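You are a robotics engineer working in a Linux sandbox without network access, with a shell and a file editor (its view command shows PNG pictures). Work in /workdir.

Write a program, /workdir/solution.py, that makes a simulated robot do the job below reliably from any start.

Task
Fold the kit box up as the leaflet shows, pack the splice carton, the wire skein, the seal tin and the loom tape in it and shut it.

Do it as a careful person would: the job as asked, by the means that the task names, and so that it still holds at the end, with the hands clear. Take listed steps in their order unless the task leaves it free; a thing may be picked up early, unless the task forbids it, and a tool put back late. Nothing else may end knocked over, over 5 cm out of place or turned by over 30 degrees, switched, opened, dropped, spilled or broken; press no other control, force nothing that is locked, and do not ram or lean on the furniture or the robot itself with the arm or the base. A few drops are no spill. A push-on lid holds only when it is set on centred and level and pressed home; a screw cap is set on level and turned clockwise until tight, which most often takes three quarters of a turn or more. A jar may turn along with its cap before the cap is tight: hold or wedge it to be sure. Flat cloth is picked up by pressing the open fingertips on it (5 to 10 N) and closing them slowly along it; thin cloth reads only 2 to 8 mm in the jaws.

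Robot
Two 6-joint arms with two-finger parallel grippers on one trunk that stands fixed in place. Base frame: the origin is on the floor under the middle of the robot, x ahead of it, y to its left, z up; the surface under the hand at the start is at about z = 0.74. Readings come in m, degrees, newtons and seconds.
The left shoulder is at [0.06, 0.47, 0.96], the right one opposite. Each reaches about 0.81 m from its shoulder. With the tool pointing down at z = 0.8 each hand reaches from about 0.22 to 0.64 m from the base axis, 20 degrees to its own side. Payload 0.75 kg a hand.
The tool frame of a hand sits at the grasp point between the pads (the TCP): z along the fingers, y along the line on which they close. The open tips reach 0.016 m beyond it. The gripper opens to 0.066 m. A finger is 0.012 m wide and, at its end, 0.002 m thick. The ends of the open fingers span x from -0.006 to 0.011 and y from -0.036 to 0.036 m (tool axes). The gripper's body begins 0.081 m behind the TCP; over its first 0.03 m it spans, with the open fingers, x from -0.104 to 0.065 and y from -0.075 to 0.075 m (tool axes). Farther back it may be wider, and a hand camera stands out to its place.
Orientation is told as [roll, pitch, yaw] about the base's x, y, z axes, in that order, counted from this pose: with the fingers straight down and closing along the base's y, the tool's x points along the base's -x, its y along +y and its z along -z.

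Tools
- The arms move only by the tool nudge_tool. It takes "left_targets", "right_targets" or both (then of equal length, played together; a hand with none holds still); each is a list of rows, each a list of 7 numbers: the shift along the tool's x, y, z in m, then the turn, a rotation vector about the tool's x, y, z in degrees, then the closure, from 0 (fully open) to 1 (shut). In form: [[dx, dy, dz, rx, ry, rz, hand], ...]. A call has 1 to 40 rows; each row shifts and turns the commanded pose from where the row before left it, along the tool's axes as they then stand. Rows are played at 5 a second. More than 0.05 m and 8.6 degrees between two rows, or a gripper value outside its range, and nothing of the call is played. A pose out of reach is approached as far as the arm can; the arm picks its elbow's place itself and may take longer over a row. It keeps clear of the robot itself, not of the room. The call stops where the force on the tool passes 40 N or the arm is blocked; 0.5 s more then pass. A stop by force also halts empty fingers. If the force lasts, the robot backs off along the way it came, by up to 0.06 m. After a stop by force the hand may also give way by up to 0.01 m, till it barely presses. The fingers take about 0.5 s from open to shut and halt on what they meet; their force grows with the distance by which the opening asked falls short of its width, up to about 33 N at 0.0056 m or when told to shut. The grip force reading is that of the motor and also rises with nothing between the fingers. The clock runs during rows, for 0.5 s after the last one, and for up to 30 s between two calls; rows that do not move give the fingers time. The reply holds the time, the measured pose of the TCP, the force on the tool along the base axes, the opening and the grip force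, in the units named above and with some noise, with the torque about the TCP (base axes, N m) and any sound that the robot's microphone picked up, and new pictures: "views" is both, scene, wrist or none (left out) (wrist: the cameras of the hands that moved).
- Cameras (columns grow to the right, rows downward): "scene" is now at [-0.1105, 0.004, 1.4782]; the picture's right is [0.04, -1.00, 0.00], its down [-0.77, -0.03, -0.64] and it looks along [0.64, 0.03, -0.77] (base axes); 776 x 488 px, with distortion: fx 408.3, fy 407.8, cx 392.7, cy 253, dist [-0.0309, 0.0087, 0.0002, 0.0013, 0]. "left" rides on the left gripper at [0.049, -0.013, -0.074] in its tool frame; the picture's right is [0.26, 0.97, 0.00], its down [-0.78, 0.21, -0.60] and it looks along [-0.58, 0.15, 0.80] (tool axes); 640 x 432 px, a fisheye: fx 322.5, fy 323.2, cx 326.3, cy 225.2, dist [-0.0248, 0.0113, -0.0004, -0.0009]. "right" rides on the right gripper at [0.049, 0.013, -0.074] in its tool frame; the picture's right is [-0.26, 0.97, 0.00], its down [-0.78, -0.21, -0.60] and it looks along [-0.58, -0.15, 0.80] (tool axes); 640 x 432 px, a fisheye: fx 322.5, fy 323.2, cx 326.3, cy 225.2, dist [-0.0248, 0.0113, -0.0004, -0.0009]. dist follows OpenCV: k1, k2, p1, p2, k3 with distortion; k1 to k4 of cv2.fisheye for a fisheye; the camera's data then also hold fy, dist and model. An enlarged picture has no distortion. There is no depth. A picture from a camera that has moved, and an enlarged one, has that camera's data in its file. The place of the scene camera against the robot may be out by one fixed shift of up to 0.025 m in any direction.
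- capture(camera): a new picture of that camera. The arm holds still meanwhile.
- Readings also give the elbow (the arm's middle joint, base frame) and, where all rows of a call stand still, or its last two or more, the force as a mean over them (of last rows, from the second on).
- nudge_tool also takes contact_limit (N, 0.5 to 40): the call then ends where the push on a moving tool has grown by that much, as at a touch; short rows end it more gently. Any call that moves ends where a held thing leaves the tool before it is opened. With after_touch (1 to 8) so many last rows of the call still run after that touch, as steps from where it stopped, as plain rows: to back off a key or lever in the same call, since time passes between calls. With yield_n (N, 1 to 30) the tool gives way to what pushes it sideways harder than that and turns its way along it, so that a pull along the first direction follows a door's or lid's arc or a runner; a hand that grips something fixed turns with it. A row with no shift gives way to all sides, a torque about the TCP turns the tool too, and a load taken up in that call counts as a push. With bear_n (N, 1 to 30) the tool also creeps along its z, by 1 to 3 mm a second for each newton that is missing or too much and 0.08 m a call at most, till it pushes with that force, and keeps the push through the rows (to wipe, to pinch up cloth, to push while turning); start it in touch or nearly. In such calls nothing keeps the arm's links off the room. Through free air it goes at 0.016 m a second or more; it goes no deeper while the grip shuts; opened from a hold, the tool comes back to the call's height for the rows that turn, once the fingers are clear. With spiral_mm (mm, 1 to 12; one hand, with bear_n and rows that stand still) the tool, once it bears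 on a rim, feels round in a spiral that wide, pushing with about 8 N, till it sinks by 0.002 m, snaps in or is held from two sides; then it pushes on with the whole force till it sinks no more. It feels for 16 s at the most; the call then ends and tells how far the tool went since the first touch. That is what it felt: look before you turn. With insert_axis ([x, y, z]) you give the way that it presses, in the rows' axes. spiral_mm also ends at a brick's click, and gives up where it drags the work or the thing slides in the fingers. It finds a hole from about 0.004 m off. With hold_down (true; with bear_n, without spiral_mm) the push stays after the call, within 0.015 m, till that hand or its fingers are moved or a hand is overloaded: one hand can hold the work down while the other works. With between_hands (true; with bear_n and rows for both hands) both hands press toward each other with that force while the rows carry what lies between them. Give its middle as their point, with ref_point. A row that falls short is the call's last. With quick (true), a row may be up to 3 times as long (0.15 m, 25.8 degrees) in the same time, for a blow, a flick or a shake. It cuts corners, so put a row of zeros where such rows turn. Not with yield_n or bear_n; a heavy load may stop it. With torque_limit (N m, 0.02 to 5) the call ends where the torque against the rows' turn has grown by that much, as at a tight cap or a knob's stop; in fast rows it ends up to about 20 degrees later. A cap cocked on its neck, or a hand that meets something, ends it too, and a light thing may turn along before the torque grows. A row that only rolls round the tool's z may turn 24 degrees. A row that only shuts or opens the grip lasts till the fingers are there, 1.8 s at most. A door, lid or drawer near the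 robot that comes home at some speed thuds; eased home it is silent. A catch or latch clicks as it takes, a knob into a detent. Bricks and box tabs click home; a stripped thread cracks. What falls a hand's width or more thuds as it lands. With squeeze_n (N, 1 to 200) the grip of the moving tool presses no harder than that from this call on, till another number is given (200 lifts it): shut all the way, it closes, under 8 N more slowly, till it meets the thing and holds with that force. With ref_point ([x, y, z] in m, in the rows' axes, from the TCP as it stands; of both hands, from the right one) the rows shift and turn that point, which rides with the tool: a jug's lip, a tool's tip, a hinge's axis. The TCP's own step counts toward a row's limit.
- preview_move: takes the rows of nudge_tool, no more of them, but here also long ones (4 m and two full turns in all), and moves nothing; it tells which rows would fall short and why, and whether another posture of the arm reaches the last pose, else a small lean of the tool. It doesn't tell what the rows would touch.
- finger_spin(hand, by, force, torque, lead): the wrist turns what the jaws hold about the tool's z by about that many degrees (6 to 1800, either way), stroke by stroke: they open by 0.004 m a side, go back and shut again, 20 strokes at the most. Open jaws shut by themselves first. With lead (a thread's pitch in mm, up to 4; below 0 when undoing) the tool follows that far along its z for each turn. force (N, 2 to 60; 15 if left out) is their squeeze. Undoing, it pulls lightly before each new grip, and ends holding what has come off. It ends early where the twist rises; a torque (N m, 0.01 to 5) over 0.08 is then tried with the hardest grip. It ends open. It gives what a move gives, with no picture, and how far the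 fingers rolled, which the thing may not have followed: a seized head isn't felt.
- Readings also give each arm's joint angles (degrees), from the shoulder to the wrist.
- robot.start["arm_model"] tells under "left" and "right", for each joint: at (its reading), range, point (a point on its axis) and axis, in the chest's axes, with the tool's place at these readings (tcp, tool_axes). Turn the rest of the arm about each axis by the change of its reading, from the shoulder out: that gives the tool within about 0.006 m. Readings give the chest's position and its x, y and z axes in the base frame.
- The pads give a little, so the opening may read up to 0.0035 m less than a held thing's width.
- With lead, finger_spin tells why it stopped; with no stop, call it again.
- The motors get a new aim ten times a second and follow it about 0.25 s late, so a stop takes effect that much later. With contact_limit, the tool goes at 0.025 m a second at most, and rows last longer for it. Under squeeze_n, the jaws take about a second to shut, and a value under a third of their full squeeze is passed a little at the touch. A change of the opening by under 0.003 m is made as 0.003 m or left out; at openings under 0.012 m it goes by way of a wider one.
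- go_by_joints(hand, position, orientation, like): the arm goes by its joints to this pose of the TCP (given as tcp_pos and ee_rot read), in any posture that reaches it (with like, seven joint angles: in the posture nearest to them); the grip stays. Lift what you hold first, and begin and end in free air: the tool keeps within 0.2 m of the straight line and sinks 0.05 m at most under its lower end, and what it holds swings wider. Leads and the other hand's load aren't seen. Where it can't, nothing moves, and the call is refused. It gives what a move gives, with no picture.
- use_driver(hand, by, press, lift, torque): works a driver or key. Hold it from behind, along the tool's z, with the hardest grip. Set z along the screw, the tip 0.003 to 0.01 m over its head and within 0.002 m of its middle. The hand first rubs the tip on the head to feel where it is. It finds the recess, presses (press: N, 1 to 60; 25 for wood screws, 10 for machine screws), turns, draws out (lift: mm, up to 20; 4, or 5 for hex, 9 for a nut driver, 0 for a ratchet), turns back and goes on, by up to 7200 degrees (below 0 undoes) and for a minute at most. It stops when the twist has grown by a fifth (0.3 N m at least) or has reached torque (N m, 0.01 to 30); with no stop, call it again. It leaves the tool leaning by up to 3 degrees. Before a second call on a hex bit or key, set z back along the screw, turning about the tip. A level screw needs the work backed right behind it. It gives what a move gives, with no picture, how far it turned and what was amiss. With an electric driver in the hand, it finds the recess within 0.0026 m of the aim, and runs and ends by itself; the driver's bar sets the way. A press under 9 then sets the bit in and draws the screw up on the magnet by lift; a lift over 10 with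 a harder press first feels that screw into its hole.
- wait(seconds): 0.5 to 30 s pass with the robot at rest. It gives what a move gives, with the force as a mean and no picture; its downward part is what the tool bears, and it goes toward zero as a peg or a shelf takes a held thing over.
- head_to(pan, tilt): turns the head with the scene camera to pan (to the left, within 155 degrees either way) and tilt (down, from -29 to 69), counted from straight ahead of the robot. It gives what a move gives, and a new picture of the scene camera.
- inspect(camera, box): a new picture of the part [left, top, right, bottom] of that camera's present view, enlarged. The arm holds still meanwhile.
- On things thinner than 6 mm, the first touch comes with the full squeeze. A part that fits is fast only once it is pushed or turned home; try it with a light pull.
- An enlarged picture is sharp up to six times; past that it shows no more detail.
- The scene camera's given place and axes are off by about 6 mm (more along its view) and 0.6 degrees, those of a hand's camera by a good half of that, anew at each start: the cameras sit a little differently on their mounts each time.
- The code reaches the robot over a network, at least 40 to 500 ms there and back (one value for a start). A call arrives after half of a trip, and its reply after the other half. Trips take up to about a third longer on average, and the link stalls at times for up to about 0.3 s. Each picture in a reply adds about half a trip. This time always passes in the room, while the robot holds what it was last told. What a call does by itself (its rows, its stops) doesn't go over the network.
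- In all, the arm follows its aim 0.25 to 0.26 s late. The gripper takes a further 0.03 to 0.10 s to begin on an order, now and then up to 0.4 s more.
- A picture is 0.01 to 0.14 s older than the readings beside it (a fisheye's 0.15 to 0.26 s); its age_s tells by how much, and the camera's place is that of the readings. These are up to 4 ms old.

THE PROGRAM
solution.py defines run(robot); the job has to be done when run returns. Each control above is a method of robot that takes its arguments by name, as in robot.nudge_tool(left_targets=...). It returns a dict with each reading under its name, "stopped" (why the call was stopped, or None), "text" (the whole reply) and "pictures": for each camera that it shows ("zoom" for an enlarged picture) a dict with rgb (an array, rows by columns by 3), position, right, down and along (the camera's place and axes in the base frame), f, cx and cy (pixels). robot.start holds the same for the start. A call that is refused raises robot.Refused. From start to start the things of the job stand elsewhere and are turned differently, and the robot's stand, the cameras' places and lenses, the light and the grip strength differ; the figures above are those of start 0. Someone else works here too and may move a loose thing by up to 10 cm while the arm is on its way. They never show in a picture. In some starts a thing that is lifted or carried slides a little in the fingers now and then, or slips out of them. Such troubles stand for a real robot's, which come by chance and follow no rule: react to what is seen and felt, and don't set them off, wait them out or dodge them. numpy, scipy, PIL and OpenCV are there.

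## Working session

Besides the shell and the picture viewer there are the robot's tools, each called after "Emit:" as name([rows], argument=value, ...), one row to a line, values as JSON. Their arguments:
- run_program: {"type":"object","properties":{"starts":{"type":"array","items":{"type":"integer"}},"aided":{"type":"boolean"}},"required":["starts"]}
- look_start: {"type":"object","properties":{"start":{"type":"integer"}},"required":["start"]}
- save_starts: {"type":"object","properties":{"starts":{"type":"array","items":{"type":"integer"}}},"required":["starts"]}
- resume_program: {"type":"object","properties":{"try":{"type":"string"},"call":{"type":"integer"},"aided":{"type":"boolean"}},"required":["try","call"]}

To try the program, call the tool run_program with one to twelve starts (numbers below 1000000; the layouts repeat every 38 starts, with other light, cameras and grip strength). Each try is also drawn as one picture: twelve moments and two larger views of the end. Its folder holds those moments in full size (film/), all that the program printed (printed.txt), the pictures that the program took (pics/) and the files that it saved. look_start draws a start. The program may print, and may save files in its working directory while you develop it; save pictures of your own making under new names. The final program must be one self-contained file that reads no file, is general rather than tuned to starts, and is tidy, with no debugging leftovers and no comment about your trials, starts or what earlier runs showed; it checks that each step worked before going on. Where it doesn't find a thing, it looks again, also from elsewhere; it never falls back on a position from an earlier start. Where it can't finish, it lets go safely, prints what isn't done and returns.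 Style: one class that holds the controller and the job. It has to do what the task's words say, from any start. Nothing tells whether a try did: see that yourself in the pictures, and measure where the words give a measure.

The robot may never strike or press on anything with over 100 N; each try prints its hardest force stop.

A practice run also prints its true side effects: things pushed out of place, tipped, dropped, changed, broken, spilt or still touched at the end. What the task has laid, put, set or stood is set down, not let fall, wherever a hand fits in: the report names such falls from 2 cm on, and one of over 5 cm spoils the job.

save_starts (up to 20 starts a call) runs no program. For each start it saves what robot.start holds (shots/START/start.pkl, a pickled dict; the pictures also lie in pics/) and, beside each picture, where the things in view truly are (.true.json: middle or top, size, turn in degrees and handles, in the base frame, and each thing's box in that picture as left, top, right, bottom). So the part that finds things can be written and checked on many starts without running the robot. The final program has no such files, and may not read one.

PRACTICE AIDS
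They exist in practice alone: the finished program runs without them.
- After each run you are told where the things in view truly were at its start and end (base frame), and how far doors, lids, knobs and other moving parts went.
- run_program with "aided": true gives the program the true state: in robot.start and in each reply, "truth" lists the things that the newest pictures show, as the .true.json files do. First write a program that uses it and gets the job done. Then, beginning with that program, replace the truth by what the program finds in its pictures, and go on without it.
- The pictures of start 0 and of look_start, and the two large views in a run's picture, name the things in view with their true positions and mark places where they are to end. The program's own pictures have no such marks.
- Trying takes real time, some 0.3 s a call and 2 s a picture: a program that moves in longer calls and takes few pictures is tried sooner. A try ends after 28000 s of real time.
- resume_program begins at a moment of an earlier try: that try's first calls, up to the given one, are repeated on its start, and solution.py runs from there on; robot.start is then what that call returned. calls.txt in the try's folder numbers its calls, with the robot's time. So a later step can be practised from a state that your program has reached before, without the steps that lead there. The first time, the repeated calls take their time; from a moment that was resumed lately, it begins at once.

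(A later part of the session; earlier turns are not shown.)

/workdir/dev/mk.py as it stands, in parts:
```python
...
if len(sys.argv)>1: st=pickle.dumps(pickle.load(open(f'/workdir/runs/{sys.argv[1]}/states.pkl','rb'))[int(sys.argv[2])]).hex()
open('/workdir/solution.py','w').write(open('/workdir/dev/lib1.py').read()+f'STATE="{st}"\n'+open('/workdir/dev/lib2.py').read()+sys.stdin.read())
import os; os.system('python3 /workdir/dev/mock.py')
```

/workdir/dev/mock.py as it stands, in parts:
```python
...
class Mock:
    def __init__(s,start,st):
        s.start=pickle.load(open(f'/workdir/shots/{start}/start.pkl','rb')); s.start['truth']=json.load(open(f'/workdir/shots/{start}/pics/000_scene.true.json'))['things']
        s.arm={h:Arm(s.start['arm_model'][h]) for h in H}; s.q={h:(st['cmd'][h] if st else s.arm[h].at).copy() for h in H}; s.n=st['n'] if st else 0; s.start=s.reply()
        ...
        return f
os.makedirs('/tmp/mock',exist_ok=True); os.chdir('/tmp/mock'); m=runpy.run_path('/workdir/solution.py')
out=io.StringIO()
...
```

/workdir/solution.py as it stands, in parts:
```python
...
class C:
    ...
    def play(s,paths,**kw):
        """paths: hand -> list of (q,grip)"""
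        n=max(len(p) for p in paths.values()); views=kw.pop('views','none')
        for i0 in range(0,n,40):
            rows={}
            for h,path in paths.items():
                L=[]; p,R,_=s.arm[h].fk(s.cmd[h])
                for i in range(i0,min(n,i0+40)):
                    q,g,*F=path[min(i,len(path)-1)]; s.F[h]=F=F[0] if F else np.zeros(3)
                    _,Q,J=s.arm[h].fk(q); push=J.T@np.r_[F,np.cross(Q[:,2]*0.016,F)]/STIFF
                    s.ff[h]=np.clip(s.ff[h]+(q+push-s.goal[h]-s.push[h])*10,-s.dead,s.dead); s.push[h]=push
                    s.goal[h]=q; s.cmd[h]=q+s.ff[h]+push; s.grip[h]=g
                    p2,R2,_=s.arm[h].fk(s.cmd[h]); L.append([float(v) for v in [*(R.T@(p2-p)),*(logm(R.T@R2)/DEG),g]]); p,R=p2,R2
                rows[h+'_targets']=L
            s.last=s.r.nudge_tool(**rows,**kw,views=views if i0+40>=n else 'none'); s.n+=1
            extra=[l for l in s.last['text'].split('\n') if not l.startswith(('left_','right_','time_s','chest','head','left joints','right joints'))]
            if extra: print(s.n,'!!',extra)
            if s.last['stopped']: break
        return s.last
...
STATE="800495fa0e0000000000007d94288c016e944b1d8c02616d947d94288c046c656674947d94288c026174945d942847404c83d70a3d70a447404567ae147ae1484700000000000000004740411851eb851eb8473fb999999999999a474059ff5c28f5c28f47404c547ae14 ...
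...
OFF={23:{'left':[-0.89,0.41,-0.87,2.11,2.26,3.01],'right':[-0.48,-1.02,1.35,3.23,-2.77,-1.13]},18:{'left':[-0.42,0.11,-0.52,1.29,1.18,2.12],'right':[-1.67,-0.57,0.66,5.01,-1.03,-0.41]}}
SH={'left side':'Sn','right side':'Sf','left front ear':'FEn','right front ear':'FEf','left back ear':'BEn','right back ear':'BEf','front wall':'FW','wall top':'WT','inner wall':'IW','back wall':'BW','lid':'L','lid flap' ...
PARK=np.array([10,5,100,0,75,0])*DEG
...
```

View /workdir/start0/pics/000_scene.png

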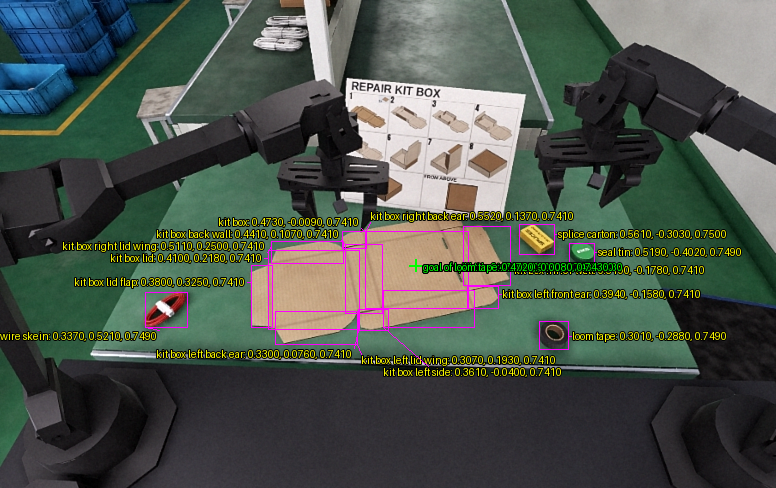

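```bash
cd /workdir; cat dev/vis0.py dev/cal1.py dev/cal2.py dev/mont.py; ls runs/029_start23 runs/029_start23/pics runs/029_start23/film; ls shots/23 shots/23/pics; ls pics
```

```text
import numpy as np, cv2
from scipy.spatial.transform import Rotation as Rot
from scipy.optimize import least_squares
from scipy.ndimage import map_coordinates
np.set_printoptions(precision=2,suppress=True,linewidth=200)
half=[(0,-196.6),(33,-196.6),(35,-200),(66,-200),(68,-196.6),(85.8,-196.6),(88.8,-144.5),(95,-144.5),(95,-152.5),(128,-152.5),(137.8,-132.8),(137.8,-93.2),(139.6,-93.2),(139.6,93.2),(137.8,93.2),(137.8,129),(128,148),(95,148),(87.3,148),(87.3,150.7),(95.5,152),(104,157.3),(112,166),(120.3,179),(126.8,193.7),(126.8,305),(87.3,319.7),(87.3,327.5),(82,327.5),(70.5,366.7),(0,366.7)]
OUT=np.array(half+[(-x,y) for x,y in half[::-1]][1:-1])/1000
def samples(step=0.004):
    P=[];N=[]
    for a,b in zip(OUT,np.roll(OUT,-1,0)):
        L=np.linalg.norm(b-a)
        if L<0.009: continue
        n=int(L/step); d=(b-a)/L
        for t in np.linspace(0.003,L-0.003,n): P.append(a+d*t); N.append([d[1],-d[0]])
    return np.array(P),np.array(N)
def proj(c,P,pos=None,R=None):
    if R is None: R=np.array([c['right'],c['down'],c['along']]).T; pos=c['position']
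    q=(P-pos)@R; m=c.get('model')
    if m=='fisheye':
        r=np.hypot(q[:,0],q[:,1])+1e-12; th=np.arctan2(r,q[:,2]); k=c['dist']; t2=th*th
        s=th*(1+t2*(k[0]+t2*(k[1]+t2*(k[2]+t2*k[3]))))/r; x=q[:,0]*s; y=q[:,1]*s
    else:
        x=q[:,0]/q[:,2]; y=q[:,1]/q[:,2]
        if m:
            k=c['dist']; r2=x*x+y*y; s=1+r2*(k[0]+r2*(k[1]+r2*k[4]))
            x,y=x*s+2*k[2]*x*y+k[3]*(r2+2*x*x),y*s+k[2]*(r2+2*y*y)+2*k[3]*x*y
    return np.c_[c['cx']+c['f']*x,c['cy']+c.get('fy',c['f'])*y]
def fitcam(c,pose,ranges=(45,30,15,8,4,4)):
    P,N=samples(); R2=Rot.from_euler('z',pose[2]).as_matrix()[:2,:2]
    P3=np.c_[P@R2.T+pose[:2],np.full(len(P),0.7428)]; N3=np.c_[N@R2.T,np.zeros(len(P))]; T3=np.c_[-N3[:,1],N3[:,0],N3[:,2]]
    R=Rot.from_matrix(np.array([c['right'],c['down'],c['along']]).T).as_matrix(); pos=np.array(c['position'])
    im=cv2.GaussianBlur(c['rgb'].astype('f4'),(0,0),0.8); red=im[...,0]; chroma=(im[...,0]-im[...,1])/(im[...,0]+im[...,1]+20)
    for rg in ranges:
        u=proj(c,P3,pos,R); t=proj(c,P3+T3*1e-4,pos,R)-u; n=np.c_[t[:,1],-t[:,0]]; n/=np.linalg.norm(n,axis=1)[:,None]
        n*=np.sign((n*(proj(c,P3+N3*1e-4,pos,R)-u)).sum(1))[:,None]
        s=np.arange(-rg,rg+.1,0.25)
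        def S(img,o): 
            q=u[:,None]+n[:,None]*(s+o)[None,:,None]; return map_coordinates(img,[q[...,1],q[...,0]],order=1,cval=0)
        g=(S(red,-1)-S(red,1))*(S(chroma,-4)>0.04)*(S(red,-4)>100)*(S(chroma,9)<-0.06)
        k=g.argmax(1); ok=g.max(1)>12; tgt=u+n*s[k][:,None]
        def res(v): return ((proj(c,P3[ok],pos+v[:3],Rot.from_rotvec(v[3:]).as_matrix()@R)-tgt[ok])*n[ok]).sum(1)
        r=least_squares(lambda v:np.r_[res(v),v[:3]*rg*20,v[3:]*rg*2],np.zeros(6),loss='cauchy',f_scale=max(rg/5,0.7)); v=r.x; e=res(v)
        pos=pos+v[:3]; R=Rot.from_rotvec(v[3:]).as_matrix()@R
    return pos,R,ok.sum(),np.median(abs(e)),(P[ok],N[ok],e)
def fk(m,q):
    R=np.eye(3); t=np.zeros(3); ax=[];pt=[]
    for p,a,d in zip(m['point'],m['axis'],np.radians(np.array(q)-m['at'])):
        p=np.array(p);a=np.array(a); ax.append(R@a); pt.append(R@p+t+[0,0,0.96])
        Q=Rot.from_rotvec(a*d).as_matrix(); t=t+R@(p-Q@p); R=R@Q
    P=R@m['tcp']+t+[0,0,0.96]; ax=np.array(ax)
    return P,R@Rot.from_matrix(np.array(m['tool_axes']).T).as_matrix(),np.c_[np.cross(ax,P-np.array(pt)),ax].T
def ik(m,q,p,R):
    q=np.array(q,float)
    for i in range(20):
        P,Q,J=fk(m,q); q+=np.degrees(np.linalg.pinv(J)@np.r_[p-P,Rot.from_matrix(R@Q.T).as_rotvec()])
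    return q
import sys,pickle,json; sys.path.insert(0,'dev')
from lib1 import *; from vis0 import fitcam
from scipy.optimize import least_squares
np.set_printoptions(precision=1,suppress=True,linewidth=200,formatter={'float':lambda v:'%5.2f'%v})
for d in ['006_start23','006_start18']:
  am,log,flog,zs=pickle.load(open(f'runs/{d}/log.pkl','rb')); pose=np.array(json.load(open('dev/true_pose.json'))[int(d.split('start')[1])%38]); out=[]
  for h,q0,q1,q,r in log:
    c=r['pictures'][h]; pos,R,n,e,obs=fitcam(c,pose); out.append((h,q0,q1,q,pos,R,n,e,obs))
  pickle.dump(out,open(f'runs/{d}/cal.pkl','wb'))
  print([(int(o[6]),round(float(o[7]),2)) for o in out])
import sys,pickle,json; sys.path.insert(0,'dev')
from lib1 import *; from vis0 import proj
from scipy.optimize import least_squares
np.set_printoptions(precision=1,suppress=True,linewidth=200,formatter={'float':lambda v:'%5.2f'%v})
def grav(a,q):
    # torque of point masses
    R=np.eye(3); t=np.zeros(3); ax=[];pt=[]
    for p,ax_,d in zip(a.pt,a.ax,q-a.at):
        ax.append(R@ax_); pt.append(R@p+t); Q=expm(ax_*d); t=t+R@(p-Q@p); R=R@Q
    P=R@a.tcp+t; T=R@a.R
    ms=[(1,0.79,pt[1]+0.7*(pt[2]-pt[1])),(2,0.32,(pt[2]+pt[3])/2),(3,0.41,(pt[3]+pt[4])/2),(4,0.115,pt[4]+0.45*(pt[5]-pt[4])),(5,0.65,P+T@[-0.01,0,-0.1])]
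    tau=np.zeros(6)
    for k,m,c in ms:
        for j in range(k+1): tau[j]+=np.cross(c-pt[j],[0,0,-9.81*m])@ax[j]
    return tau
for d in ['006_start23','006_start18']:
  am,log,flog,zs=pickle.load(open(f'runs/{d}/log.pkl','rb')); pose=np.array(json.load(open('dev/true_pose.json'))[int(d.split('start')[1])%38]); out=pickle.load(open(f'runs/{d}/cal.pkl','rb'))
  Rb=rot(Z,pose[2]/DEG)
  for h in H:
    a=Arm(am[h]); F=[]; M=[]
    for o,l in zip(out,log):
        if o[0]!=h or o[7]>0.3 or o[6]<80: continue
        c=l[4]['pictures'][h]; P,N,e=o[8]; k=abs(e)<1; P3=np.c_[P[k],np.zeros(k.sum())]@Rb.T+[*pose[:2],0.7428]; T3=np.c_[-N[k,1],N[k,0],np.zeros(k.sum())]@Rb.T
        u=proj(c,P3,o[4],o[5]); t=proj(c,P3+T3*1e-4,o[4],o[5])-u; n=np.c_[t[:,1],-t[:,0]]; n/=np.linalg.norm(n,axis=1)[:,None]
        p,R,_=a.fk(o[3]); M.append(np.r_[R.T@(c['position']-p),logm(R.T@np.array([c['right'],c['down'],c['along']]).T)])
        F.append((c,P3,u,n,o[3],grav(a,o[3]),np.sign(o[2]-o[1]),o[4],o[5]))
    print(d,h,len(F),'mount sd',np.std(M,0)*1000); M=np.mean(M,0)
    def cam(v,f):
        p,R,_=a.fk(f[4]+(v[:6]+v[12:18]*f[5]+v[18:24]*np.tanh(f[5]/0.05)+v[24:30]*f[6]+v[30:36]*(f[4]-np.array([45,35,90,0,50,0])*DEG))*DEG); return p+R@(M[:3]+v[6:9]*MM),R@expm(v[9:12]*DEG)@expm(M[3:]),p
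    for name,use in [('off',np.r_[:12])]:
        def full(w): v=np.zeros(36); v[use]=w; return v
        def res(w):
            v=full(w); return np.concatenate([((proj(f[0],f[1],*cam(v,f)[:2])-f[2])*f[3]).sum(1)/10 for f in F]+[v/np.r_[[5]*6,[3]*3,[.4]*3,[2]*24]])
        r=least_squares(res,np.zeros(len(use))); v=full(r.x); E=[]
        for f in F:
            p,R,tcp=cam(v,f); E.append(f[7]+f[8]@R.T@(tcp-p)-tcp)
        print('  ',name,'px %.2f'%(np.std(r.fun[:-36])*10),'tcp med',np.median(abs(np.array(E)),0)*1000, r.x)
import sys
from PIL import Image
def mont(files,out,cols=2,w=776):
    ims=[Image.open(f).convert('RGB') for f in files]
    ims=[i.resize((w,int(i.height*w/i.width))) for i in ims]
    h=max(i.height for i in ims); rows=(len(ims)+cols-1)//cols
    W=Image.new('RGB',(w*cols,h*rows))
    for k,i in enumerate(ims): W.paste(i,(w*(k%cols),h*(k//cols)))
    W.save(out)
if __name__=='__main__':
    mont(sys.argv[3:],'/workdir/dev/m.png',int(sys.argv[1]),int(sys.argv[2]))
runs/029_start23:
calls.txt
film
film.png
printed.txt
solution.py
states.pkl

runs/029_start23/film:
00_48s.png
01_54s.png
02_68s.png
03_75s.png
04_85s.png
05_98s.png
06_103s.png
07_122s.png
08_129s.png
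09_136s.png
10_155s.png
11_158s.png
shots/23:
pics
start.pkl

shots/23/pics:
000_left.json
000_left.png
000_left.true.json
000_right.json
000_right.png
000_right.true.json
000_scene.json
000_scene.png
000_scene.true.jsonls: cannot access 'runs/029_start23/pics': No such file or directory
```

```bash
cd /workdir; python3 -c "
import pickle,json,numpy as np
s=pickle.load(open('shots/23/start.pkl','rb'))
print([k for k in s])
for h in ['left','right']:
    m=s['arm_model'][h]
    for k,v in m.items(): print(h,k,v)
print({k:v for k,v in s['pictures']['left'].items() if k!='rgb'})
t=json.load(open('shots/23/pics/000_scene.true.json'))
for x in t['things'][:8]: print(x)
"; tail -5 runs/029_start23/calls.txt | cut -c1-200; ls -la --time-style=full-iso runs/029_start23 runs/030_start23 | cut -c30-
```

```text
['stopped', 'text', 'time_s', 'left_tcp_pos', 'left_ee_rot', 'left_wrist_force', 'left_torque', 'left_finger_gap', 'left_finger_force', 'left_joint angles', 'left_elbow', 'right_tcp_pos', 'right_ee_rot', 'right_wrist_force', 'right_torque', 'right_finger_gap', 'right_finger_force', 'right_joint angles', 'right_elbow', 'chest position', 'chest axes', 'head pan, tilt', 'pictures', 'arm_model']
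left at [57.03, 42.81, 0.0, 34.19, 0.1, 103.99, 56.66]
left range [[-175.0, 175.0], [-104.0, 70.0], [0.0, 0.0], [2.0, 178.0], [-175.0, 175.0], [-105.0, 126.0], [-175.0, 175.0]]
left point [[0.06, 0.47, -0.0481], [0.06, 0.47, 0.0], [0.06, 0.47, 0.0], [0.1947, 0.2623, 0.1796], [0.3008, 0.0988, 0.2246], [0.3538, 0.0171, 0.2471], [0.3527, 0.0185, 0.1424]]
left axis [[0.0, 0.0, -1.0], [0.8389, 0.5442, 0.0], [0.0, 0.0, 0.0], [0.8389, 0.5442, 0.0], [-0.5303, 0.8174, -0.2249], [0.8391, 0.5439, -0.0016], [0.0108, -0.0137, 0.9998]]
left slides [False, False, False, False, False, False, False]
left tcp [0.3517, 0.0198, 0.0474]
left tool_axes [[-0.9999, 0.006, 0.0101], [0.0061, 0.9999, 0.0136], [-0.01, 0.0136, -0.9999]]
right at [21.68, -5.41, 0.0, 104.95, -0.01, 81.23, 21.57]
right range [[-175.0, 175.0], [-104.0, 70.0], [0.0, 0.0], [2.0, 178.0], [-175.0, 175.0], [-105.0, 126.0], [-175.0, 175.0]]
right point [[0.06, -0.47, -0.048], [0.06, -0.47, 0.0], [0.06, -0.47, 0.0], [0.0888, -0.4586, 0.3043], [0.2721, -0.3857, 0.2712], [0.3637, -0.3493, 0.2546], [0.3624, -0.3498, 0.1499]]
right axis [[0.0, 0.0, 1.0], [-0.3694, 0.9293, 0.0], [0.0, 0.0, 0.0], [-0.3694, 0.9293, 0.0], [0.9164, 0.3643, -0.1656], [-0.3695, 0.9292, -0.0001], [-0.0124, -0.005, -0.9999]]
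right slides [False, False, False, False, False, False, False]
right tcp [0.3613, -0.3503, 0.0549]
right tool_axes [[-0.9999, -0.0011, 0.0116], [-0.0012, 1.0, -0.005], [-0.0116, -0.005, -0.9999]]
{'position': array([0.3045, 0.0062, 1.0815]), 'right': array([-0.2488,  0.9685,  0.0141]), 'down': array([0.7837, 0.1927, 0.5905]), 'along': array([ 0.5692,  0.1579, -0.8069]), 'f': 322.5, 'cx': 326.3, 'cy': 225.2, 'fy': 323.2, 'dist': array([-0.0248,  0.0113, -0.0004, -0.0009]), 'model': 'fisheye', 'age_s': 0.196}
{'name': 'kit box', 'centre': [0.432, -0.057, 0.741], 'size': [0.183, 0.193, 0.003], 'yaw': -1.0, 'tilt': 0, 'foot_top_z': [0.74, 0.743], 'box': [348, 195, 425, 255]}
{'name': 'splice carton', 'centre': [0.453, -0.357, 0.75], 'size': [0.07, 0.042, 0.02], 'yaw': 33.0, 'tilt': 0, 'foot_top_z': [0.74, 0.76], 'box': [476, 191, 507, 218]}
{'name': 'kit box inside', 'top': [0.432, -0.056, 0.743], 'size': [0.156, 0.156], 'yaw': -1.0}
{'name': 'wire skein', 'centre': [0.481, 0.477, 0.749], 'size': [0.1, 0.046, 0.018], 'yaw': 26.0, 'tilt': 0, 'foot_top_z': [0.74, 0.758], 'box': [176, 216, 196, 239]}
{'name': 'seal tin', 'centre': [0.55, -0.429, 0.749], 'size': [0.051, 0.051, 0.019], 'yaw': 114.0, 'tilt': 0, 'foot_top_z': [0.74, 0.759], 'box': [497, 169, 516, 185]}
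{'name': 'loom tape', 'centre': [0.636, -0.446, 0.749], 'size': [0.054, 0.054, 0.019], 'yaw': 163.0, 'tilt': 0, 'foot_top_z': [0.74, 0.759], 'box': [494, 149, 512, 165]}
{'name': 'kit box left back ear', 'centre': [0.319, 0.066, 0.741], 'handles': [[0.33, 0.086, 0.741]], 'moves': 'turns', 'axis': [1.0, -0.03, 0.0], 'pivot': [0.318, 0.039, 0.741], 'now': 0.0, 'shut_open': [90.0, 0.0], 'box': [328, 255, 351, 271]}
{'name': 'kit box back wall', 'centre': [0.435, 0.063, 0.741], 'moves': 'turns', 'axis': [1.0, -0.03, 0.0], 'pivot': [0.434, 0.039, 0.741], 'now': -0.0, 'shut_open': [90.0, 0.0], 'box': [330, 199, 349, 256]}
57 146.5 s nudge_tool
58 148.3 s nudge_tool
59 150.2 s nudge_tool
60 154.7 s nudge_tool
61 157.7 s nudge_tool


4096 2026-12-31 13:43:10.068552926 +0000 .
4096 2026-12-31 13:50:38.992574388 +0000 ..
1289 1970-01-01 00:00:00.000000000 +0000 calls.txt
4096 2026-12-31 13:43:10.060552926 +0000 film
9061 1970-01-01 00:00:00.000000000 +0000 film.png
1887 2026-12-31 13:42:49.712551953 +0000 printed.txt
7098 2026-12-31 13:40:25.699030641 +0000 solution.py
5521 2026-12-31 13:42:49.716359183 +0000 states.pkl



4096 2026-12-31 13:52:35.112579939 +0000 .
4096 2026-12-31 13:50:38.992574388 +0000 ..
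 938 1970-01-01 00:00:00.000000000 +0000 calls.txt
4096 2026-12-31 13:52:35.100579938 +0000 film
6153 1970-01-01 00:00:00.000000000 +0000 film.png
1117 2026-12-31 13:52:12.060578837 +0000 printed.txt
7405 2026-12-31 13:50:38.996477594 +0000 solution.py
2110 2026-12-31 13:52:12.064482126 +0000 states.pkl
```

```bash
mkdir -p /workdir/src && cd /workdir/src && cat > a_geom.py <<'E'
"""Folds the kit box, packs the four things and shuts it.

Lengths are in mm, angles in degrees and forces in N. The box frame has its origin under the middle
of the box's floor, x away from the robot and y toward the lid. Where the lid lies to the robot's
right, that frame is mirrored and the hands swap their parts.
"""
from collections import namedtuple

import cv2
import numpy as np
from scipy.ndimage import map_coordinates
from scipy.optimize import least_squares
from scipy.spatial.transform import Rotation

DEG = np.pi / 180
X, Y, Z = np.eye(3)
NONE = np.zeros(3)
HANDS = ('left', 'right')
TABLE_Z = 740.0


def unit(v):
    return np.asarray(v, float) / np.linalg.norm(v)


def turn(vector):
    """Rotation matrix of a rotation vector."""
    return cv2.Rodrigues(np.asarray(vector, float) * DEG)[0]


def turn_vector(matrix):
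    return Rotation.from_matrix(matrix).as_rotvec() / DEG


def sin(angle):
    return np.sin(angle * DEG)


def cos(angle):
    return np.cos(angle * DEG)


def bearing(v):
    return np.arctan2(v[1], v[0]) / DEG


def sweep(start, end, step):
    """Values from just after start to end, at most step apart."""
    return np.linspace(start, end, int(abs(end - start) / step) + 2)[1:]


# ---------------------------------------------------------------------------------------- arms

Arm = namedtuple('Arm', 'shoulder upper fore hand')
Way = namedtuple('Way', 'point axes gap force', defaults=(NONE,))  # point: midway between the tips

OPEN = 66.0
TIP = np.array([2.0, 0.0, 16.0])                            # end of the fingers, from the TCP
TOOL = np.array([[0, 0, 1], [0, 1, 0], [-1, 0, 0]], float)  # tool axes in the last link
STIFFNESS = np.array([46, 240, 150, 60, 200, 30]) * 1000 * DEG  # N mm per degree
FRICTION_LAG = np.array([0.1, 0.6, 0.37, 0.15, 0.19, 0.12])
JOINT_LOW = np.array([-170, -175, 12, -170, -100, -170])
JOINT_HIGH = np.array([170, -11, 162, 170, 122, 170])


def forward(arm, joints):
    """Fingertip, tool axes and the fingertip's Jacobian (mm per radian)."""
    frame, point, pivots, axes = np.eye(3), arm.shoulder, [], []
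    for axis, angle, length in zip((Z, Y, Y, X, Y, X), joints, (0, arm.upper, arm.fore, 0, 0, arm.hand)):
        pivots.append(point)
        axes.append(frame @ axis)
        frame = frame @ turn(axis * angle)
        point = point + length * frame[:, 0]
    tip = point + frame @ TOOL @ TIP
    return tip, frame @ TOOL, np.cross(axes, tip - np.array(pivots)).T


def to_wrist(arm, tip, axes):
    return tip - axes @ (TIP + arm.hand * Z) - arm.shoulder


def inverse(arm, tip, axes):
    """Joint angles, elbow up, that put the fingertip there or as near as the arm reaches."""
    wrist = to_wrist(arm, tip, axes)
    a, b, far = arm.upper, arm.fore, np.linalg.norm(wrist)
    rise = np.arcsin(wrist[2] / far) + np.arccos(min(1, (a * a + far * far - b * b) / (2 * a * far)))
    bend = np.arccos(min(1, (far * far - a * a - b * b) / (2 * a * b)))
    rest = (turn(Z * bearing(wrist)) @ turn(Y * (bend - rise) / DEG)).T @ axes @ TOOL.T
    return np.array([bearing(wrist) * DEG, -rise, bend, np.arctan2(rest[1, 0], -rest[2, 0]),
                     np.arccos(np.clip(rest[0, 0], -1, 1)), np.arctan2(rest[0, 1], rest[0, 2])]) / DEG


def tool(yaw, lean_x=0, lean_y=0):
    """Axes of a downward tool turned by yaw, then leant so that it points toward +x and +y."""
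    slope = np.tan(np.array([lean_x, lean_y]) * DEG)
    steep = max(np.hypot(*slope), 1e-9)
    lean = np.array([slope[1], -slope[0], 0]) / steep * np.arctan(steep) / DEG
    return turn(lean) @ turn(Z * yaw) @ np.diag([-1.0, 1, -1])


def by_finger(point, axes, side, force=NONE, gap=OPEN):
    """The waypoint that puts one fingertip, the one toward side, at point."""
    return Way(point - np.sign(axes[:, 1] @ side) * axes[:, 1] * gap / 2, axes, gap, force)


# ----------------------------------------------------------------------------------------- box

Panel = namedtuple('Panel', 'parent hinge out depth outline')
CARD = 2.8


def blank():
    """The panels of the flat blank, each with the middle of its crease and the way out from it."""
    panels = {}

    def add(name, parent, hinge, out, outline):
        hinge, outline = np.r_[hinge, 0.0], np.c_[np.array(outline), np.zeros(len(outline))]
        if cv2.contourArea(outline[:, :2].astype('f4'), True) < 0:
            outline = outline[::-1]
        panels[name] = Panel(parent, hinge, out, ((outline - hinge) @ out).max(), outline)

    def across(name, parent, y0, y1, half0, half1):
        add(name, parent, (0, y0), np.sign(y1) * Y, [(half0, y0), (half1, y1), (-half1, y1), (-half0, y0)])

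    across('floor', None, -96.5, 96.6, 91.5, 91.5)
    across('front wall', 'floor', -96.5, -144.5, 93, 93)
    across('wall top', 'front wall', -144.5, -151.3, 88.8, 88.8)
    across('inner wall', 'wall top', -151.3, -196.6, 88.8, 85.8)
    across('back wall', 'floor', 96.6, 144.6, 91.5, 91.5)
    across('lid', 'back wall', 144.6, 327.5, 87.3, 87.3)
    across('flap', 'lid', 327.5, 366.7, 82, 70.5)
    for side, s in (('near', -1), ('far', 1)):
        for name, parent, hinge, out, outline in (
                ('side', 'floor', (91.5, 0), s * X, [(91.5, -93.2), (139.6, -93.2), (139.6, 93.2), (91.5, 93.2)]),
                ('front ear', side + ' side', (116.4, -93.2), -Y,
                 [(95, -93.2), (137.8, -93.2), (137.8, -132.8), (128, -152.5), (95, -152.5)]),
                ('back ear', side + ' side', (116.4, 93.2), Y,
                 [(95, 93.2), (137.8, 93.2), (137.8, 129), (128, 148), (95, 148)]),
                ('wing', 'lid', (87.3, 235.2), s * X,
                 [(87.3, 150.7), (95.5, 152), (104, 157.3), (112, 166), (120.3, 179), (126.8, 193.7),
                  (126.8, 305), (87.3, 319.7)])):
            add(f'{side} {name}', parent, np.array(hinge) * (s, 1), out, np.array(outline) * (s, 1))
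    return panels


PANELS = blank()
CREASES = [name for name in PANELS if name != 'floor']
SIDES = ['far side', 'near side']
EARS = ['far front ear', 'near front ear', 'far back ear', 'near back ear']
WINGS = ['far wing', 'near wing']


def panel_frame(box, name):
    """Rotation and shift from the flat blank to the box frame. box holds the angle of each crease,
    and as 'tilt' how far the floor is tipped up about the lid's crease."""
    panel = PANELS[name]
    if panel.parent is None:
        rotation, pivot = turn(-X * box['tilt']), PANELS['lid'].hinge
        return rotation, pivot - rotation @ pivot + Z * CARD / 2
    rotation, shift = panel_frame(box, panel.parent)
    fold = turn(np.array([panel.out[1], -panel.out[0], 0]) * box[name])
    return rotation @ fold, shift + rotation @ (panel.hinge - fold @ panel.hinge)


def on_panel(box, name, point, angle=None):
    """Where a point of the flat blank lies, with its own panel folded to angle if that is given."""
    rotation, shift = panel_frame(box if angle is None else {**box, name: angle}, name)
    return rotation @ point + shift
E
cat > c_motion.py <<'E'


class BoxJob:
    """The controller and the job. A step that goes amiss raises RuntimeError."""

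    def __init__(self, robot):
        self.robot, self.reading = robot, robot.start
        self.arm = {}
        for hand in HANDS:
            model = robot.start['arm_model'][hand]
            points = 1000 * np.array([model['point'][1], model['point'][3], model['point'][5], model['tcp']])
            self.arm[hand] = Arm(points[0] + 1000 * np.array(robot.start['chest position']),
                                 *np.linalg.norm(np.diff(points, axis=0), axis=1))
        self.offset = {hand: np.zeros(6) for hand in HANDS}  # true joint angles less read ones
        self.goal, self.sent, self.lead, self.push, self.force, self.gap = {}, {}, {}, {}, {}, {}
        for hand in HANDS:
            self.take_over(hand)
            self.gap[hand] = OPEN
        self.box = dict.fromkeys(['x', 'y', 'yaw', 'tilt', *CREASES], 0.0)
        self.mirror = np.eye(3)
        self.front, self.rear = 'right', 'left'  # the hands at the front wall's end and at the lid's

    # ------------------------------------------------------------------------------ controller

    def read_joints(self, hand):
        axes = Rotation.from_euler('xyz', self.reading[hand + '_ee_rot'], degrees=True).as_matrix() @ tool(0)
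        return inverse(self.arm[hand], 1000 * np.array(self.reading[hand + '_tcp_pos']) + axes @ TIP, axes)

    def take_over(self, hand):
        """Carries on from where the arm stands."""
        self.goal[hand] = self.sent[hand] = self.read_joints(hand)
        self.lead[hand], self.push[hand], self.force[hand] = np.zeros(6), np.zeros(6), NONE

    def frame(self, box=None):
        """Axes and origin of the box frame in the base frame."""
        box = box or self.box
        return turn(Z * box['yaw']) @ self.mirror, np.array([box['x'], box['y'], TABLE_Z])

    def joints_for(self, hand, way):
        axes, origin = self.frame()
        return inverse(self.arm[hand], origin + axes @ way.point, axes @ way.axes @ self.mirror) - self.offset[hand]

    def way_of(self, hand, joints=None):
        """The hand's aim, or its pose at these joint readings, as a waypoint in the box frame."""
        axes, origin = self.frame()
        tip, held, _ = forward(self.arm[hand], (self.goal[hand] if joints is None else joints) + self.offset[hand])
        return Way(axes.T @ (tip - origin), axes.T @ held @ self.mirror, self.gap[hand], axes.T @ self.force[hand])

    def line(self, hand, ways, pace=10, start=None):
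        """Rows of joints, opening and force that lead straight through the waypoints, pace mm a row."""
        last, rows = start or self.way_of(hand), []
        for way in ways:
            swing = turn_vector(way.axes @ last.axes.T)
            count = int(max(np.linalg.norm(way.point - last.point) / pace, np.linalg.norm(swing) / 6,
                            np.linalg.norm(way.force - last.force) / 5)) + 1
            for t in np.arange(1, count + 1) / count:
                between = Way(last.point + t * (way.point - last.point), turn(t * swing) @ last.axes, way.gap)
                force = self.frame()[0] @ (last.force + t * (way.force - last.force))
                rows.append((self.joints_for(hand, between), way.gap, force))
            last = way
        return rows

    def swing(self, hand, joints, gap, start=None):
        """Rows that lead through free air by the joints, the fingertips keeping to a straight line."""
        arm, start = self.arm[hand], self.goal[hand] if start is None else start
        first, last = forward(arm, start)[0], forward(arm, joints)[0]
        path, cost, before = [], [], forward(arm, start)
        for t in np.linspace(0, 1, 25):
            between = start + t * (joints - start)
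            for _ in range(3):
                tip, axes, jacobian = forward(arm, between)
                lever, miss = jacobian[:, :3], first + t * (last - first) - tip
                between[:3] += np.linalg.solve(lever.T @ lever + 900 * np.eye(3), lever.T @ miss) / DEG
            path.append(between)
            cost.append(max(np.linalg.norm(tip - before[0]) / 36, np.linalg.norm(turn_vector(axes @ before[1].T)) / 7,
                            abs(joints - start).max() / 25 / 12, 1e-6))
            before = tip, axes
        cost = np.cumsum(cost)
        return [(np.array([np.interp(c, cost, angles) for angles in np.transpose(path)]), gap, NONE)
                for c in sweep(0, cost[-1], 1)]

    def row(self, hand, joints, gap, force):
        """One row for the robot. The aim leads by the joints' friction and by what the force bends them."""
        if (joints < JOINT_LOW).any() or (joints > JOINT_HIGH).any():
            raise RuntimeError(f'the {hand} arm does not reach')
        arm = self.arm[hand]
        push = forward(arm, joints)[2].T @ force / STIFFNESS
        moved = joints + push - self.goal[hand] - self.push[hand]
        lead = np.clip(self.lead[hand] + 10 * moved, -FRICTION_LAG, FRICTION_LAG)
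        (tip, axes, _), (new_tip, new_axes, _) = forward(arm, self.sent[hand]), forward(arm, joints + push + lead)
        self.goal[hand], self.sent[hand], self.lead[hand] = joints, joints + push + lead, lead
        self.push[hand], self.force[hand], self.gap[hand] = push, force, gap
        shift = axes.T @ (new_tip - new_axes @ TIP - tip + axes @ TIP)
        return [float(v) for v in (*shift / 1000, *turn_vector(axes.T @ new_axes), 1 - gap / OPEN)]

    def play(self, paths, free=False, **options):
        """Plays each hand's rows. A move that ends free in the air shows how far off the arm's aim is."""
        count = max(map(len, paths.values()))
        for first in range(0, count, 40):
            targets = {hand + '_targets': [self.row(hand, *rows[min(i, len(rows) - 1)])
                                           for i in range(first, min(count, first + 40))]
                       for hand, rows in paths.items()}
            self.reading = self.robot.nudge_tool(**targets, **options)
            if self.reading['stopped']:
                for hand in paths:
                    self.take_over(hand)
                raise RuntimeError(f'a move was stopped ({self.reading["stopped"]})')
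        for hand in paths if free else ():
            self.sent[hand] = self.sent[hand] + np.clip(0.7 * (self.read_joints(hand) - self.goal[hand]), -1, 1)

    def move(self, hand, ways, pace=10, free=False, **options):
        self.play({hand: self.line(hand, ways, pace)}, free, **options)

    def approach(self, hand, way, back):
        """Goes through the air to a place back from the waypoint, then straight to it."""
        entry = way._replace(point=way.point + back)
        self.play({hand: self.swing(hand, self.joints_for(hand, entry), way.gap) + self.line(hand, [way], 20, entry)},
                  free=True)

    def withdraw(self, hand, *shifts, gap=None):
        """Eases off and draws the hand back by one shift after the other."""
        way = self.way_of(hand)
        self.move(hand, [Way(way.point + shift, way.axes, way.gap if gap is None else gap)
                         for shift in np.cumsum([NONE, *shifts], axis=0)], 25, free=True)

    def park(self, *hands):
        """Takes the hands out of the camera's view of the table."""
        self.play({hand: self.swing(hand, np.array([-8 if hand == 'left' else 8, -78, 90, 0, 75, 0.0]), self.gap[hand])
                   for hand in hands}, free=True)

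    def wait(self, seconds):
        self.reading = self.robot.wait(seconds=seconds)
E
cat > e_fold.py <<'E'

    # --------------------------------------------------------------------------------- folding

    def hold(self, hand, name, x, y, axes, force=15):
        """Presses a panel flat on the table with the shut fingers. Pressing the raised lid tips the rest up."""
        point = np.array([x, y, CARD / 2])
        arc = [on_panel({**self.box, 'tilt': tilt}, name, point)
               for tilt in np.linspace(self.box['tilt'], self.box['lid'] if name == 'lid' else 0, 4)]
        self.approach(hand, Way(arc[0] + 12 * Z, axes, 0), 100 * Z)
        self.move(hand, [Way(point, axes, 0) for point in arc] + [Way(arc[-1], axes, 0, -force * Z)])

    def let_go(self, hand):
        """Lets the held panel come up with the fingers, and lifts them off."""
        way, pivot = self.way_of(hand), PANELS['lid'].hinge
        rise = self.box['lid'] + 12 if way.point[1] > pivot[1] else 0
        arc = [Way(pivot + turn(X * angle) @ (way.point - pivot), way.axes, 0) for angle in (0, *sweep(0, rise, 6))]
        self.play({hand: self.line(hand, arc) + self.line(hand, [Way(arc[-1].point + 110 * Z, way.axes, 0)], 25, arc[-1])},
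                  free=True)
        self.box['tilt'] = 0.0

    def scoop_lid(self):
        """Rubs the end of the flat lid up with a fingertip until its crease takes a set."""
        hand, axes, end = self.rear, tool(0, 10, -25), PANELS['flap'].hinge + PANELS['flap'].depth * Y
        self.approach(hand, by_finger(end + 10 * Y + 14 * Z, axes, Y), 60 * Z)
        self.move(hand, [by_finger(end + 10 * Y, axes, Y, -1.5 * Z)], 4)
        level = (self.way_of(hand, self.read_joints(hand)).point - self.way_of(hand).point)[2]
        self.move(hand, [by_finger(end - 2 * Y + level * Z, axes, Y, -4 * Y - 1.5 * Z)], 3)
        slip = self.way_of(hand, self.read_joints(hand)).point - by_finger(end + CARD / 2 * Z, axes, Y).point
        ways = []
        for angle in sweep(0, 32, 2):
            point = on_panel({**self.box, 'lid': angle}, 'flap', end)
            ways.append(by_finger(point + slip * (0, 1, 1), axes, Y, turn(X * angle) @ (Z - 4 * Y)))
        self.move(hand, ways)
        self.withdraw(hand, 25 * Y, 60 * Z)

    def raise_lid(self, angle):
        """Lifts the lid's end on one finger."""
        hand, under = self.rear, PANELS['flap'].hinge + 18 * Y - 14 * Z

        def way(lid):
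            return by_finger(on_panel({**self.box, 'lid': lid}, 'flap', under),
                             turn(X * (0.6 * lid - 55)) @ tool(0), -Z)

        rest = self.box['lid']
        self.approach(hand, way(rest), 50 * Y + 10 * Z)
        self.move(hand, [way(lid) for lid in sweep(rest, angle, 4)], 20)
        self.wait(3)
        self.move(hand, [way(lid) for lid in sweep(angle, 0.4 * angle, 4)], 20)
        self.withdraw(hand, 60 * Y, 60 * Z)

    def crease(self, hand, name, point, axes, angle):
        """Pinches a panel that stands in the air, at a point and with axes given on the flat blank, and folds it."""
        def way(fold, gap):
            rotation, shift = panel_frame({**self.box, name: fold}, name)
            return Way(rotation @ point + shift, rotation @ axes, gap)

        rest = self.box[name]
        self.approach(hand, way(rest, 50), -60 * way(rest, 50).axes[:, 2])
        self.move(hand, [way(rest, 0)] * 4)
        self.move(hand, [way(fold, 0) for fold in sweep(rest, angle, 5)] + [way(angle, 0)] * 8)
        self.move(hand, [way(fold, 0) for fold in sweep(angle, angle / 2, 5)] + [way(angle / 2, 40)] * 3)
        self.withdraw(hand, -80 * way(angle / 2, 40).axes[:, 2])

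    def push_over(self, hand, name, along, axes, angle):
        """Pushes a half-raised panel on past upright with one finger and keeps it there while its crease yields."""
        panel, rest = PANELS[name], self.box[name]
        foot, bite = panel.hinge + along + CARD / 2 * Z, 12

        def way(fold, force, back=0):
            up = cos(fold) * panel.out + sin(fold) * Z
            ahead = cos(fold) * Z - sin(fold) * panel.out
            point = foot + panel.depth * up - bite * (Z if fold < 90 else up) - CARD / 2 * ahead
            if fold < 90:
                ahead = (cos(fold) * Z / 2 - panel.out) / (cos(fold) ** 2 / 2 + sin(fold))
            return by_finger(point + back * panel.out, axes, panel.out, force * ahead)

        def resistance(fold):
            return min(6 * (fold - rest), 200) / (panel.depth - bite * (fold > 90))

        self.approach(hand, way(rest, 0, 12), 90 * Z)
        for part in np.array_split(np.r_[rest, sweep(rest, angle, 8)], 4):
            self.move(hand, [way(fold, resistance(fold)) for fold in part])
        self.wait(7)
        self.move(hand, [way(fold, resistance(angle) * (fold - 90) / (angle - 90)) for fold in sweep(angle, 90, 12)])
        self.withdraw(hand, 8 * panel.out, 90 * Z)

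    def push_ear(self, hand, name, axes, angle):
        """Sweeps an ear of a standing side inward with the shut fingers and keeps it there."""
        panel, rest = PANELS[name], self.box[name]
        spot = panel.hinge + 33 * panel.out + 10 * np.sign(panel.hinge[0]) * X

        def way(fold, force=0.0):
            rotation, shift = panel_frame({**self.box, name: fold}, name)
            return Way(rotation @ (spot - 10 * Z) + shift, axes, 0, force * rotation[:, 2])

        self.approach(hand, way(rest - 20), 80 * Z)
        self.move(hand, [way(fold, np.clip((fold - rest) / 20, 0, 1.5)) for fold in sweep(rest - 20, angle, 14)])
        self.wait(5)
        self.move(hand, [way(fold) for fold in sweep(angle, 60, 20)], 15)
        self.withdraw(hand, 80 * Z)
E
cat > z_dev.py <<'E'


import pickle, copy, json, sys
np.set_printoptions(precision=1,suppress=True,linewidth=200)
OFF={23:{'left':[0.89,0.41,-0.87,-2.11,2.26,-3.01],'right':[-0.48,-1.02,1.35,3.23,-2.77,-1.13]},18:{'left':[0.42,0.11,-0.52,-1.29,1.18,-2.12],'right':[-1.67,-0.57,0.66,5.01,-1.03,-0.41]}}
def short(n): return ''.join(w[0] for w in n.split()[:-1])+n.split()[-1][:1 if ' ' in n else 2].upper()+('i' if 'wing' in n else '')
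class Counter:
    def __init__(s,robot,job,n): s.r=robot; s.job=job; s.n=n; s.start=robot.start; s.Refused=robot.Refused; s.last=robot.start
    def __getattr__(s,name):
        def f(**kw):
            s.n+=1; s.last=getattr(s.r,name)(**kw); return s.last
        return f
class Dev(BoxJob):
    verbose=True
    def __init__(s,robot,start=None):
        st=pickle.loads(bytes.fromhex(STATE)) if STATE else None
        robot=Counter(robot,s,st['n'] if st else 0)
        if st: s.__dict__.update(st); s.robot=robot; s.reading=robot.start
        else:
            super().__init__(robot); s.shown={}; s.cam0={k:v for k,v in robot.start['pictures']['scene'].items() if k!='rgb'}
            if start is not None: s.offset={h:np.array(OFF[start][h]) for h in HANDS}
        s.states={}; s.log=[]
    def save(s):
        s.n=s.robot.n; s.states[s.n]=copy.deepcopy({k:v for k,v in s.__dict__.items() if k not in('robot','reading','states','log','verbose','arm')}); s.states[s.n]['arm_']={h:tuple(a) for h,a in s.arm.items()}; pickle.dump(s.states,open('states.pkl','wb'))
    def __getattr__(s,k):
        if k=='arm': s.arm={h:Arm(*a) for h,a in s.__dict__['arm_'].items()}; return s.arm
        raise AttributeError(k)
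    def truth(s):
        T=s.robot.last.get('truth') or []; b=[t for t in T if t['name']=='kit box']; m=s.mirror[1,1]; out={}; piv=[]
        for t in T:
            if 'now' in t and t['name'].startswith('kit box'):
                n=t['name'][8:].replace('left','near' if m>0 else 'far').replace('right','far' if m>0 else 'near').replace('lid ',''); out[n]=t['now']; piv.append((n,np.array(t['pivot'])*1000))
        if b:
            b=b[0]; K=['x','y','yaw','tilt']
            def res(v):
                box={**s.box,**out,**dict(zip(K,v))}; A,o=s.frame(box)
                return np.concatenate([o+A@on_panel(box,'floor',NONE)-np.array(b['centre'])*1000,[(v[2]-b['yaw']+90)%180-90]]+[o+A@on_panel(box,n,PANELS[n].hinge)-p for n,p in piv if PANELS[n].parent=='floor' or (PANELS[n].parent in out and n in('lid','flap','wall top') and 'back wall' in out)])
            out.update(zip(K,map(float,least_squares(res,[b['centre'][0]*1000,b['centre'][1]*1000,(b['yaw']+90)%180-90,0]).x)))
        return out
    def note(s,txt):
        t=s.truth(); ch={k:v for k,v in t.items() if abs(v-s.shown.get(k,0))>1.4}; s.shown.update(ch)
        print(s.robot.n,txt,'|',' '.join(f'{short(k)}={v:.0f}' for k,v in ch.items()))
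    def cheat(s,**guess):
        s.box.update(guess)
        if not hasattr(s.robot.r,'mock'): s.box.update(s.truth())
        s.save()
    def play(s,paths,free=False,**kw):
        if hasattr(s.robot.r,'mock'): s.robot.r.check(s,paths)
        try: super().play(paths,free,**kw)
        finally:
            f=sys._getframe(1)
            while f.f_code.co_name in('move',): f=f.f_back
            txt=f.f_code.co_name[:6]
            for h in paths:
                p=s.way_of(h,s.read_joints(h)).point; I=lambda v:','.join('%d'%round(x) for x in v)
                txt+=f" {h[0]} {I(p)} e{I(p-s.way_of(h).point)} F{I(s.reading[h+'_wrist_force'])} g{s.reading[h+'_finger_gap']*1000:.1f}"
            extra=[l for l in s.reading['text'].split('\n') if not l.startswith(('left_','right_','time_s','chest','head','left joints','right joints'))]
            if extra: txt+=' !!'+str(extra)[:300]
            if (s.verbose and not free) or extra: s.note(txt)
            s.save()
    def wait(s,t): super().wait(t); s.save()
    def pic(s,p=(0,60,20),half=85):
        A,o=s.frame(); c=s.cam0; d=(o+A@p)/1000-c['position']; z=d@c['along']
        u=c['cx']+c['f']*(d@c['right'])/z; v=c['cy']+c['f']*(d@c['down'])/z
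        r=s.robot.inspect(camera='scene',box=[int(u-half*1.59),int(v-half),int(u+half*1.59),int(v+half)]); s.note('pic'); s.save()
        s.log.append((s.robot.n,r['pictures'].get('zoom'),{**s.box,**s.shown,**s.truth()},s.truth(),dict(s.goal))); pickle.dump(s.log,open('log.pkl','wb'))
E
cat > ../dev/mk2.py <<'E'
import sys,pickle,glob,os
st=''
if len(sys.argv)>2: st=pickle.dumps(pickle.load(open(glob.glob(f'/workdir/runs/{sys.argv[1]}*/states.pkl')[0],'rb'))[int(sys.argv[2])]).hex()
src=''.join(open(f).read() for f in sorted(glob.glob('/workdir/src/[a-x]_*.py')))
open('/workdir/solution.py','w').write(src+f'\nSTATE="{st}"\n'+open('/workdir/src/z_dev.py').read()+sys.stdin.read())
if not os.environ.get('NOMOCK'): os.system('python3 /workdir/dev/mock2.py')
E
cat > ../dev/mock2.py <<'E'
"""Kinematic stand-in: reach, singularity and clearance checks for experiment scripts."""
import sys,pickle,json,os,io,contextlib,runpy,numpy as np,cv2
from scipy.spatial.transform import Rotation
from scipy.spatial import cKDTree
os.makedirs('/tmp/mock',exist_ok=True); os.chdir('/tmp/mock'); M=runpy.run_path('/workdir/solution.py'); globals().update({k:v for k,v in M.items() if not k.startswith('__')})
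def boxpts(x,y,z,st=12):
    g=np.stack(np.meshgrid(*[np.linspace(a,b,int((b-a)/st)+2) for a,b in(x,y,z)],indexing='ij'),-1); m=np.ones(g.shape[:3],bool); m[1:-1,1:-1,1:-1]=0; return g[m]
BODY=np.r_[boxpts((-22,22),(-75,75),(-110,-81)),boxpts((-104,0),(-45,45),(-150,-105)),boxpts((30,65),(-30,30),(-100,-70)),boxpts((-28,28),(-35,35),(-225,-110))]-TIP
def fingers(g): return np.array([[sx*(5.5+.36*t if t<70 else 25),sy*(g/2+w),-t] for t in range(25,97,10) for sx in(-1,0,1) for sy in(-1,1) for w in(.1*t,min(2+.46*t,36))])
def cloud(j,h,q,g):
    w=j.way_of(h,q); return w.point+BODY@w.axes.T, w.point+fingers(g)@w.axes.T
class Mock:
    mock=True
    class Refused(Exception): pass
    def __init__(s,start,st):
        s.start=pickle.load(open(f'/workdir/shots/{start}/start.pkl','rb')); s.start['truth']=json.load(open(f'/workdir/shots/{start}/pics/000_scene.true.json'))['things']; s.job=None
    def check(s,j,paths):
        s.job=j; lo=dict(sing=99,hh=99,table=99,box=99,lim=99,plat=99); who=''
        for i in range(max(map(len,paths.values()))):
            C={}
            for h in HANDS:
                q,g,_=paths[h][min(i,len(paths[h])-1)] if h in paths else (j.goal[h],j.gap[h],0); C[h]=cloud(j,h,q,g)
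                if h in paths:
                    lo['sing']=min(lo['sing'],q[4]); lo['lim']=min(lo['lim'],(q-JOINT_LOW).min(),(JOINT_HIGH-q).min()); lo['table']=min(lo['table'],C[h][0][:,2].min())
                    A,o=j.frame(); W=o+C[h][0]@A.T; lo['plat']=min(lo['plat'],np.hypot(np.maximum(W[:,0]-170,0),np.maximum(W[:,2]-830,0)).min())
                    for n,p in PANELS.items():
                        R,t=panel_frame(j.box,n); L=(C[h][0]-t)@R; d=np.linalg.norm(L-np.clip(L,p.outline.min(0),p.outline.max(0)),axis=1).min()
                        if d<lo['box']: lo['box']=d; who=n
            lo['hh']=min(lo['hh'],cKDTree(np.vstack(C['left'])).query(np.vstack(C['right']),distance_upper_bound=99)[0].min())
        f=sys._getframe(2); names=[]
        while f.f_code.co_name!='run': names.append(f.f_code.co_name); f=f.f_back
        bad={k:round(v) for k,v in lo.items() if v<dict(sing=18,hh=22,table=15,box=12,lim=5,plat=10)[k]}
        if bad: print('WARN',j.robot.n+1,names[::-1][:2],bad,who if 'box' in bad else '',[p[-1][0].round() for p in paths.values()],file=sys.stderr)
    def reply(s):
        r=dict(s.start)
        for h in HANDS if s.job else ():
            p,R,_=forward(s.job.arm[h],s.job.goal[h]); r[h+'_tcp_pos']=(p-R@TIP)/1000; r[h+'_ee_rot']=Rotation.from_matrix(R@tool(0)).as_euler('xyz',degrees=True); r[h+'_finger_gap']=max(s.job.gap[h],2)/1000
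        return r
    def nudge_tool(s,**kw):
        for h in HANDS:
            for row in kw.get(h+'_targets',[]): assert np.linalg.norm(row[:3])<=0.05 and np.linalg.norm(row[3:6])<=8.6,row
        return s.reply()
    def wait(s,**kw): return s.reply()
    inspect=capture=wait
out=io.StringIO()
try:
    with contextlib.redirect_stdout(out): run(Mock(23,None))
    print('mock ok')
except Exception as e:
    import traceback; print(out.getvalue()[-200:]); print(traceback.format_exc()[-700:])
E
cd /workdir; python3 dev/mk2.py <<'E'
def run(robot):
    j=Dev(robot,23); j.box.update(j.truth()); F,B=j.front,j.rear
    j.park(*HANDS); j.pic(); j.cheat()
    j.hold(F,'back wall',0,125,tool(30,20,35))
    j.scoop_lid(); j.pic(); j.cheat(lid=12)
    j.raise_lid(58); j.let_go(F); j.park(*HANDS); j.pic(); j.cheat(lid=30)
    j.hold(B,'lid',0,235,tool(-30,0,-10)); j.pic(); j.cheat(tilt=16,lid=17)
    for s,n in((1,'far side'),(-1,'near side')):
        j.crease(F,n,np.array([s*119,-130,0]),turn(Z*s*10)@np.c_[s*X,-s*Z,Y],70); j.cheat(**{n:35})
    j.park(F); j.pic()
E
```

```text
mock okWARN 20 ['hold', 'move'] {'box': 0} flap [array([-35., -40.,  82., -10.,  41.,   9.])]
WARN 27 ['crease', 'approach'] {'table': 13}  [array([ 24., -44., 131., 122.,  76., -90.])]
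```

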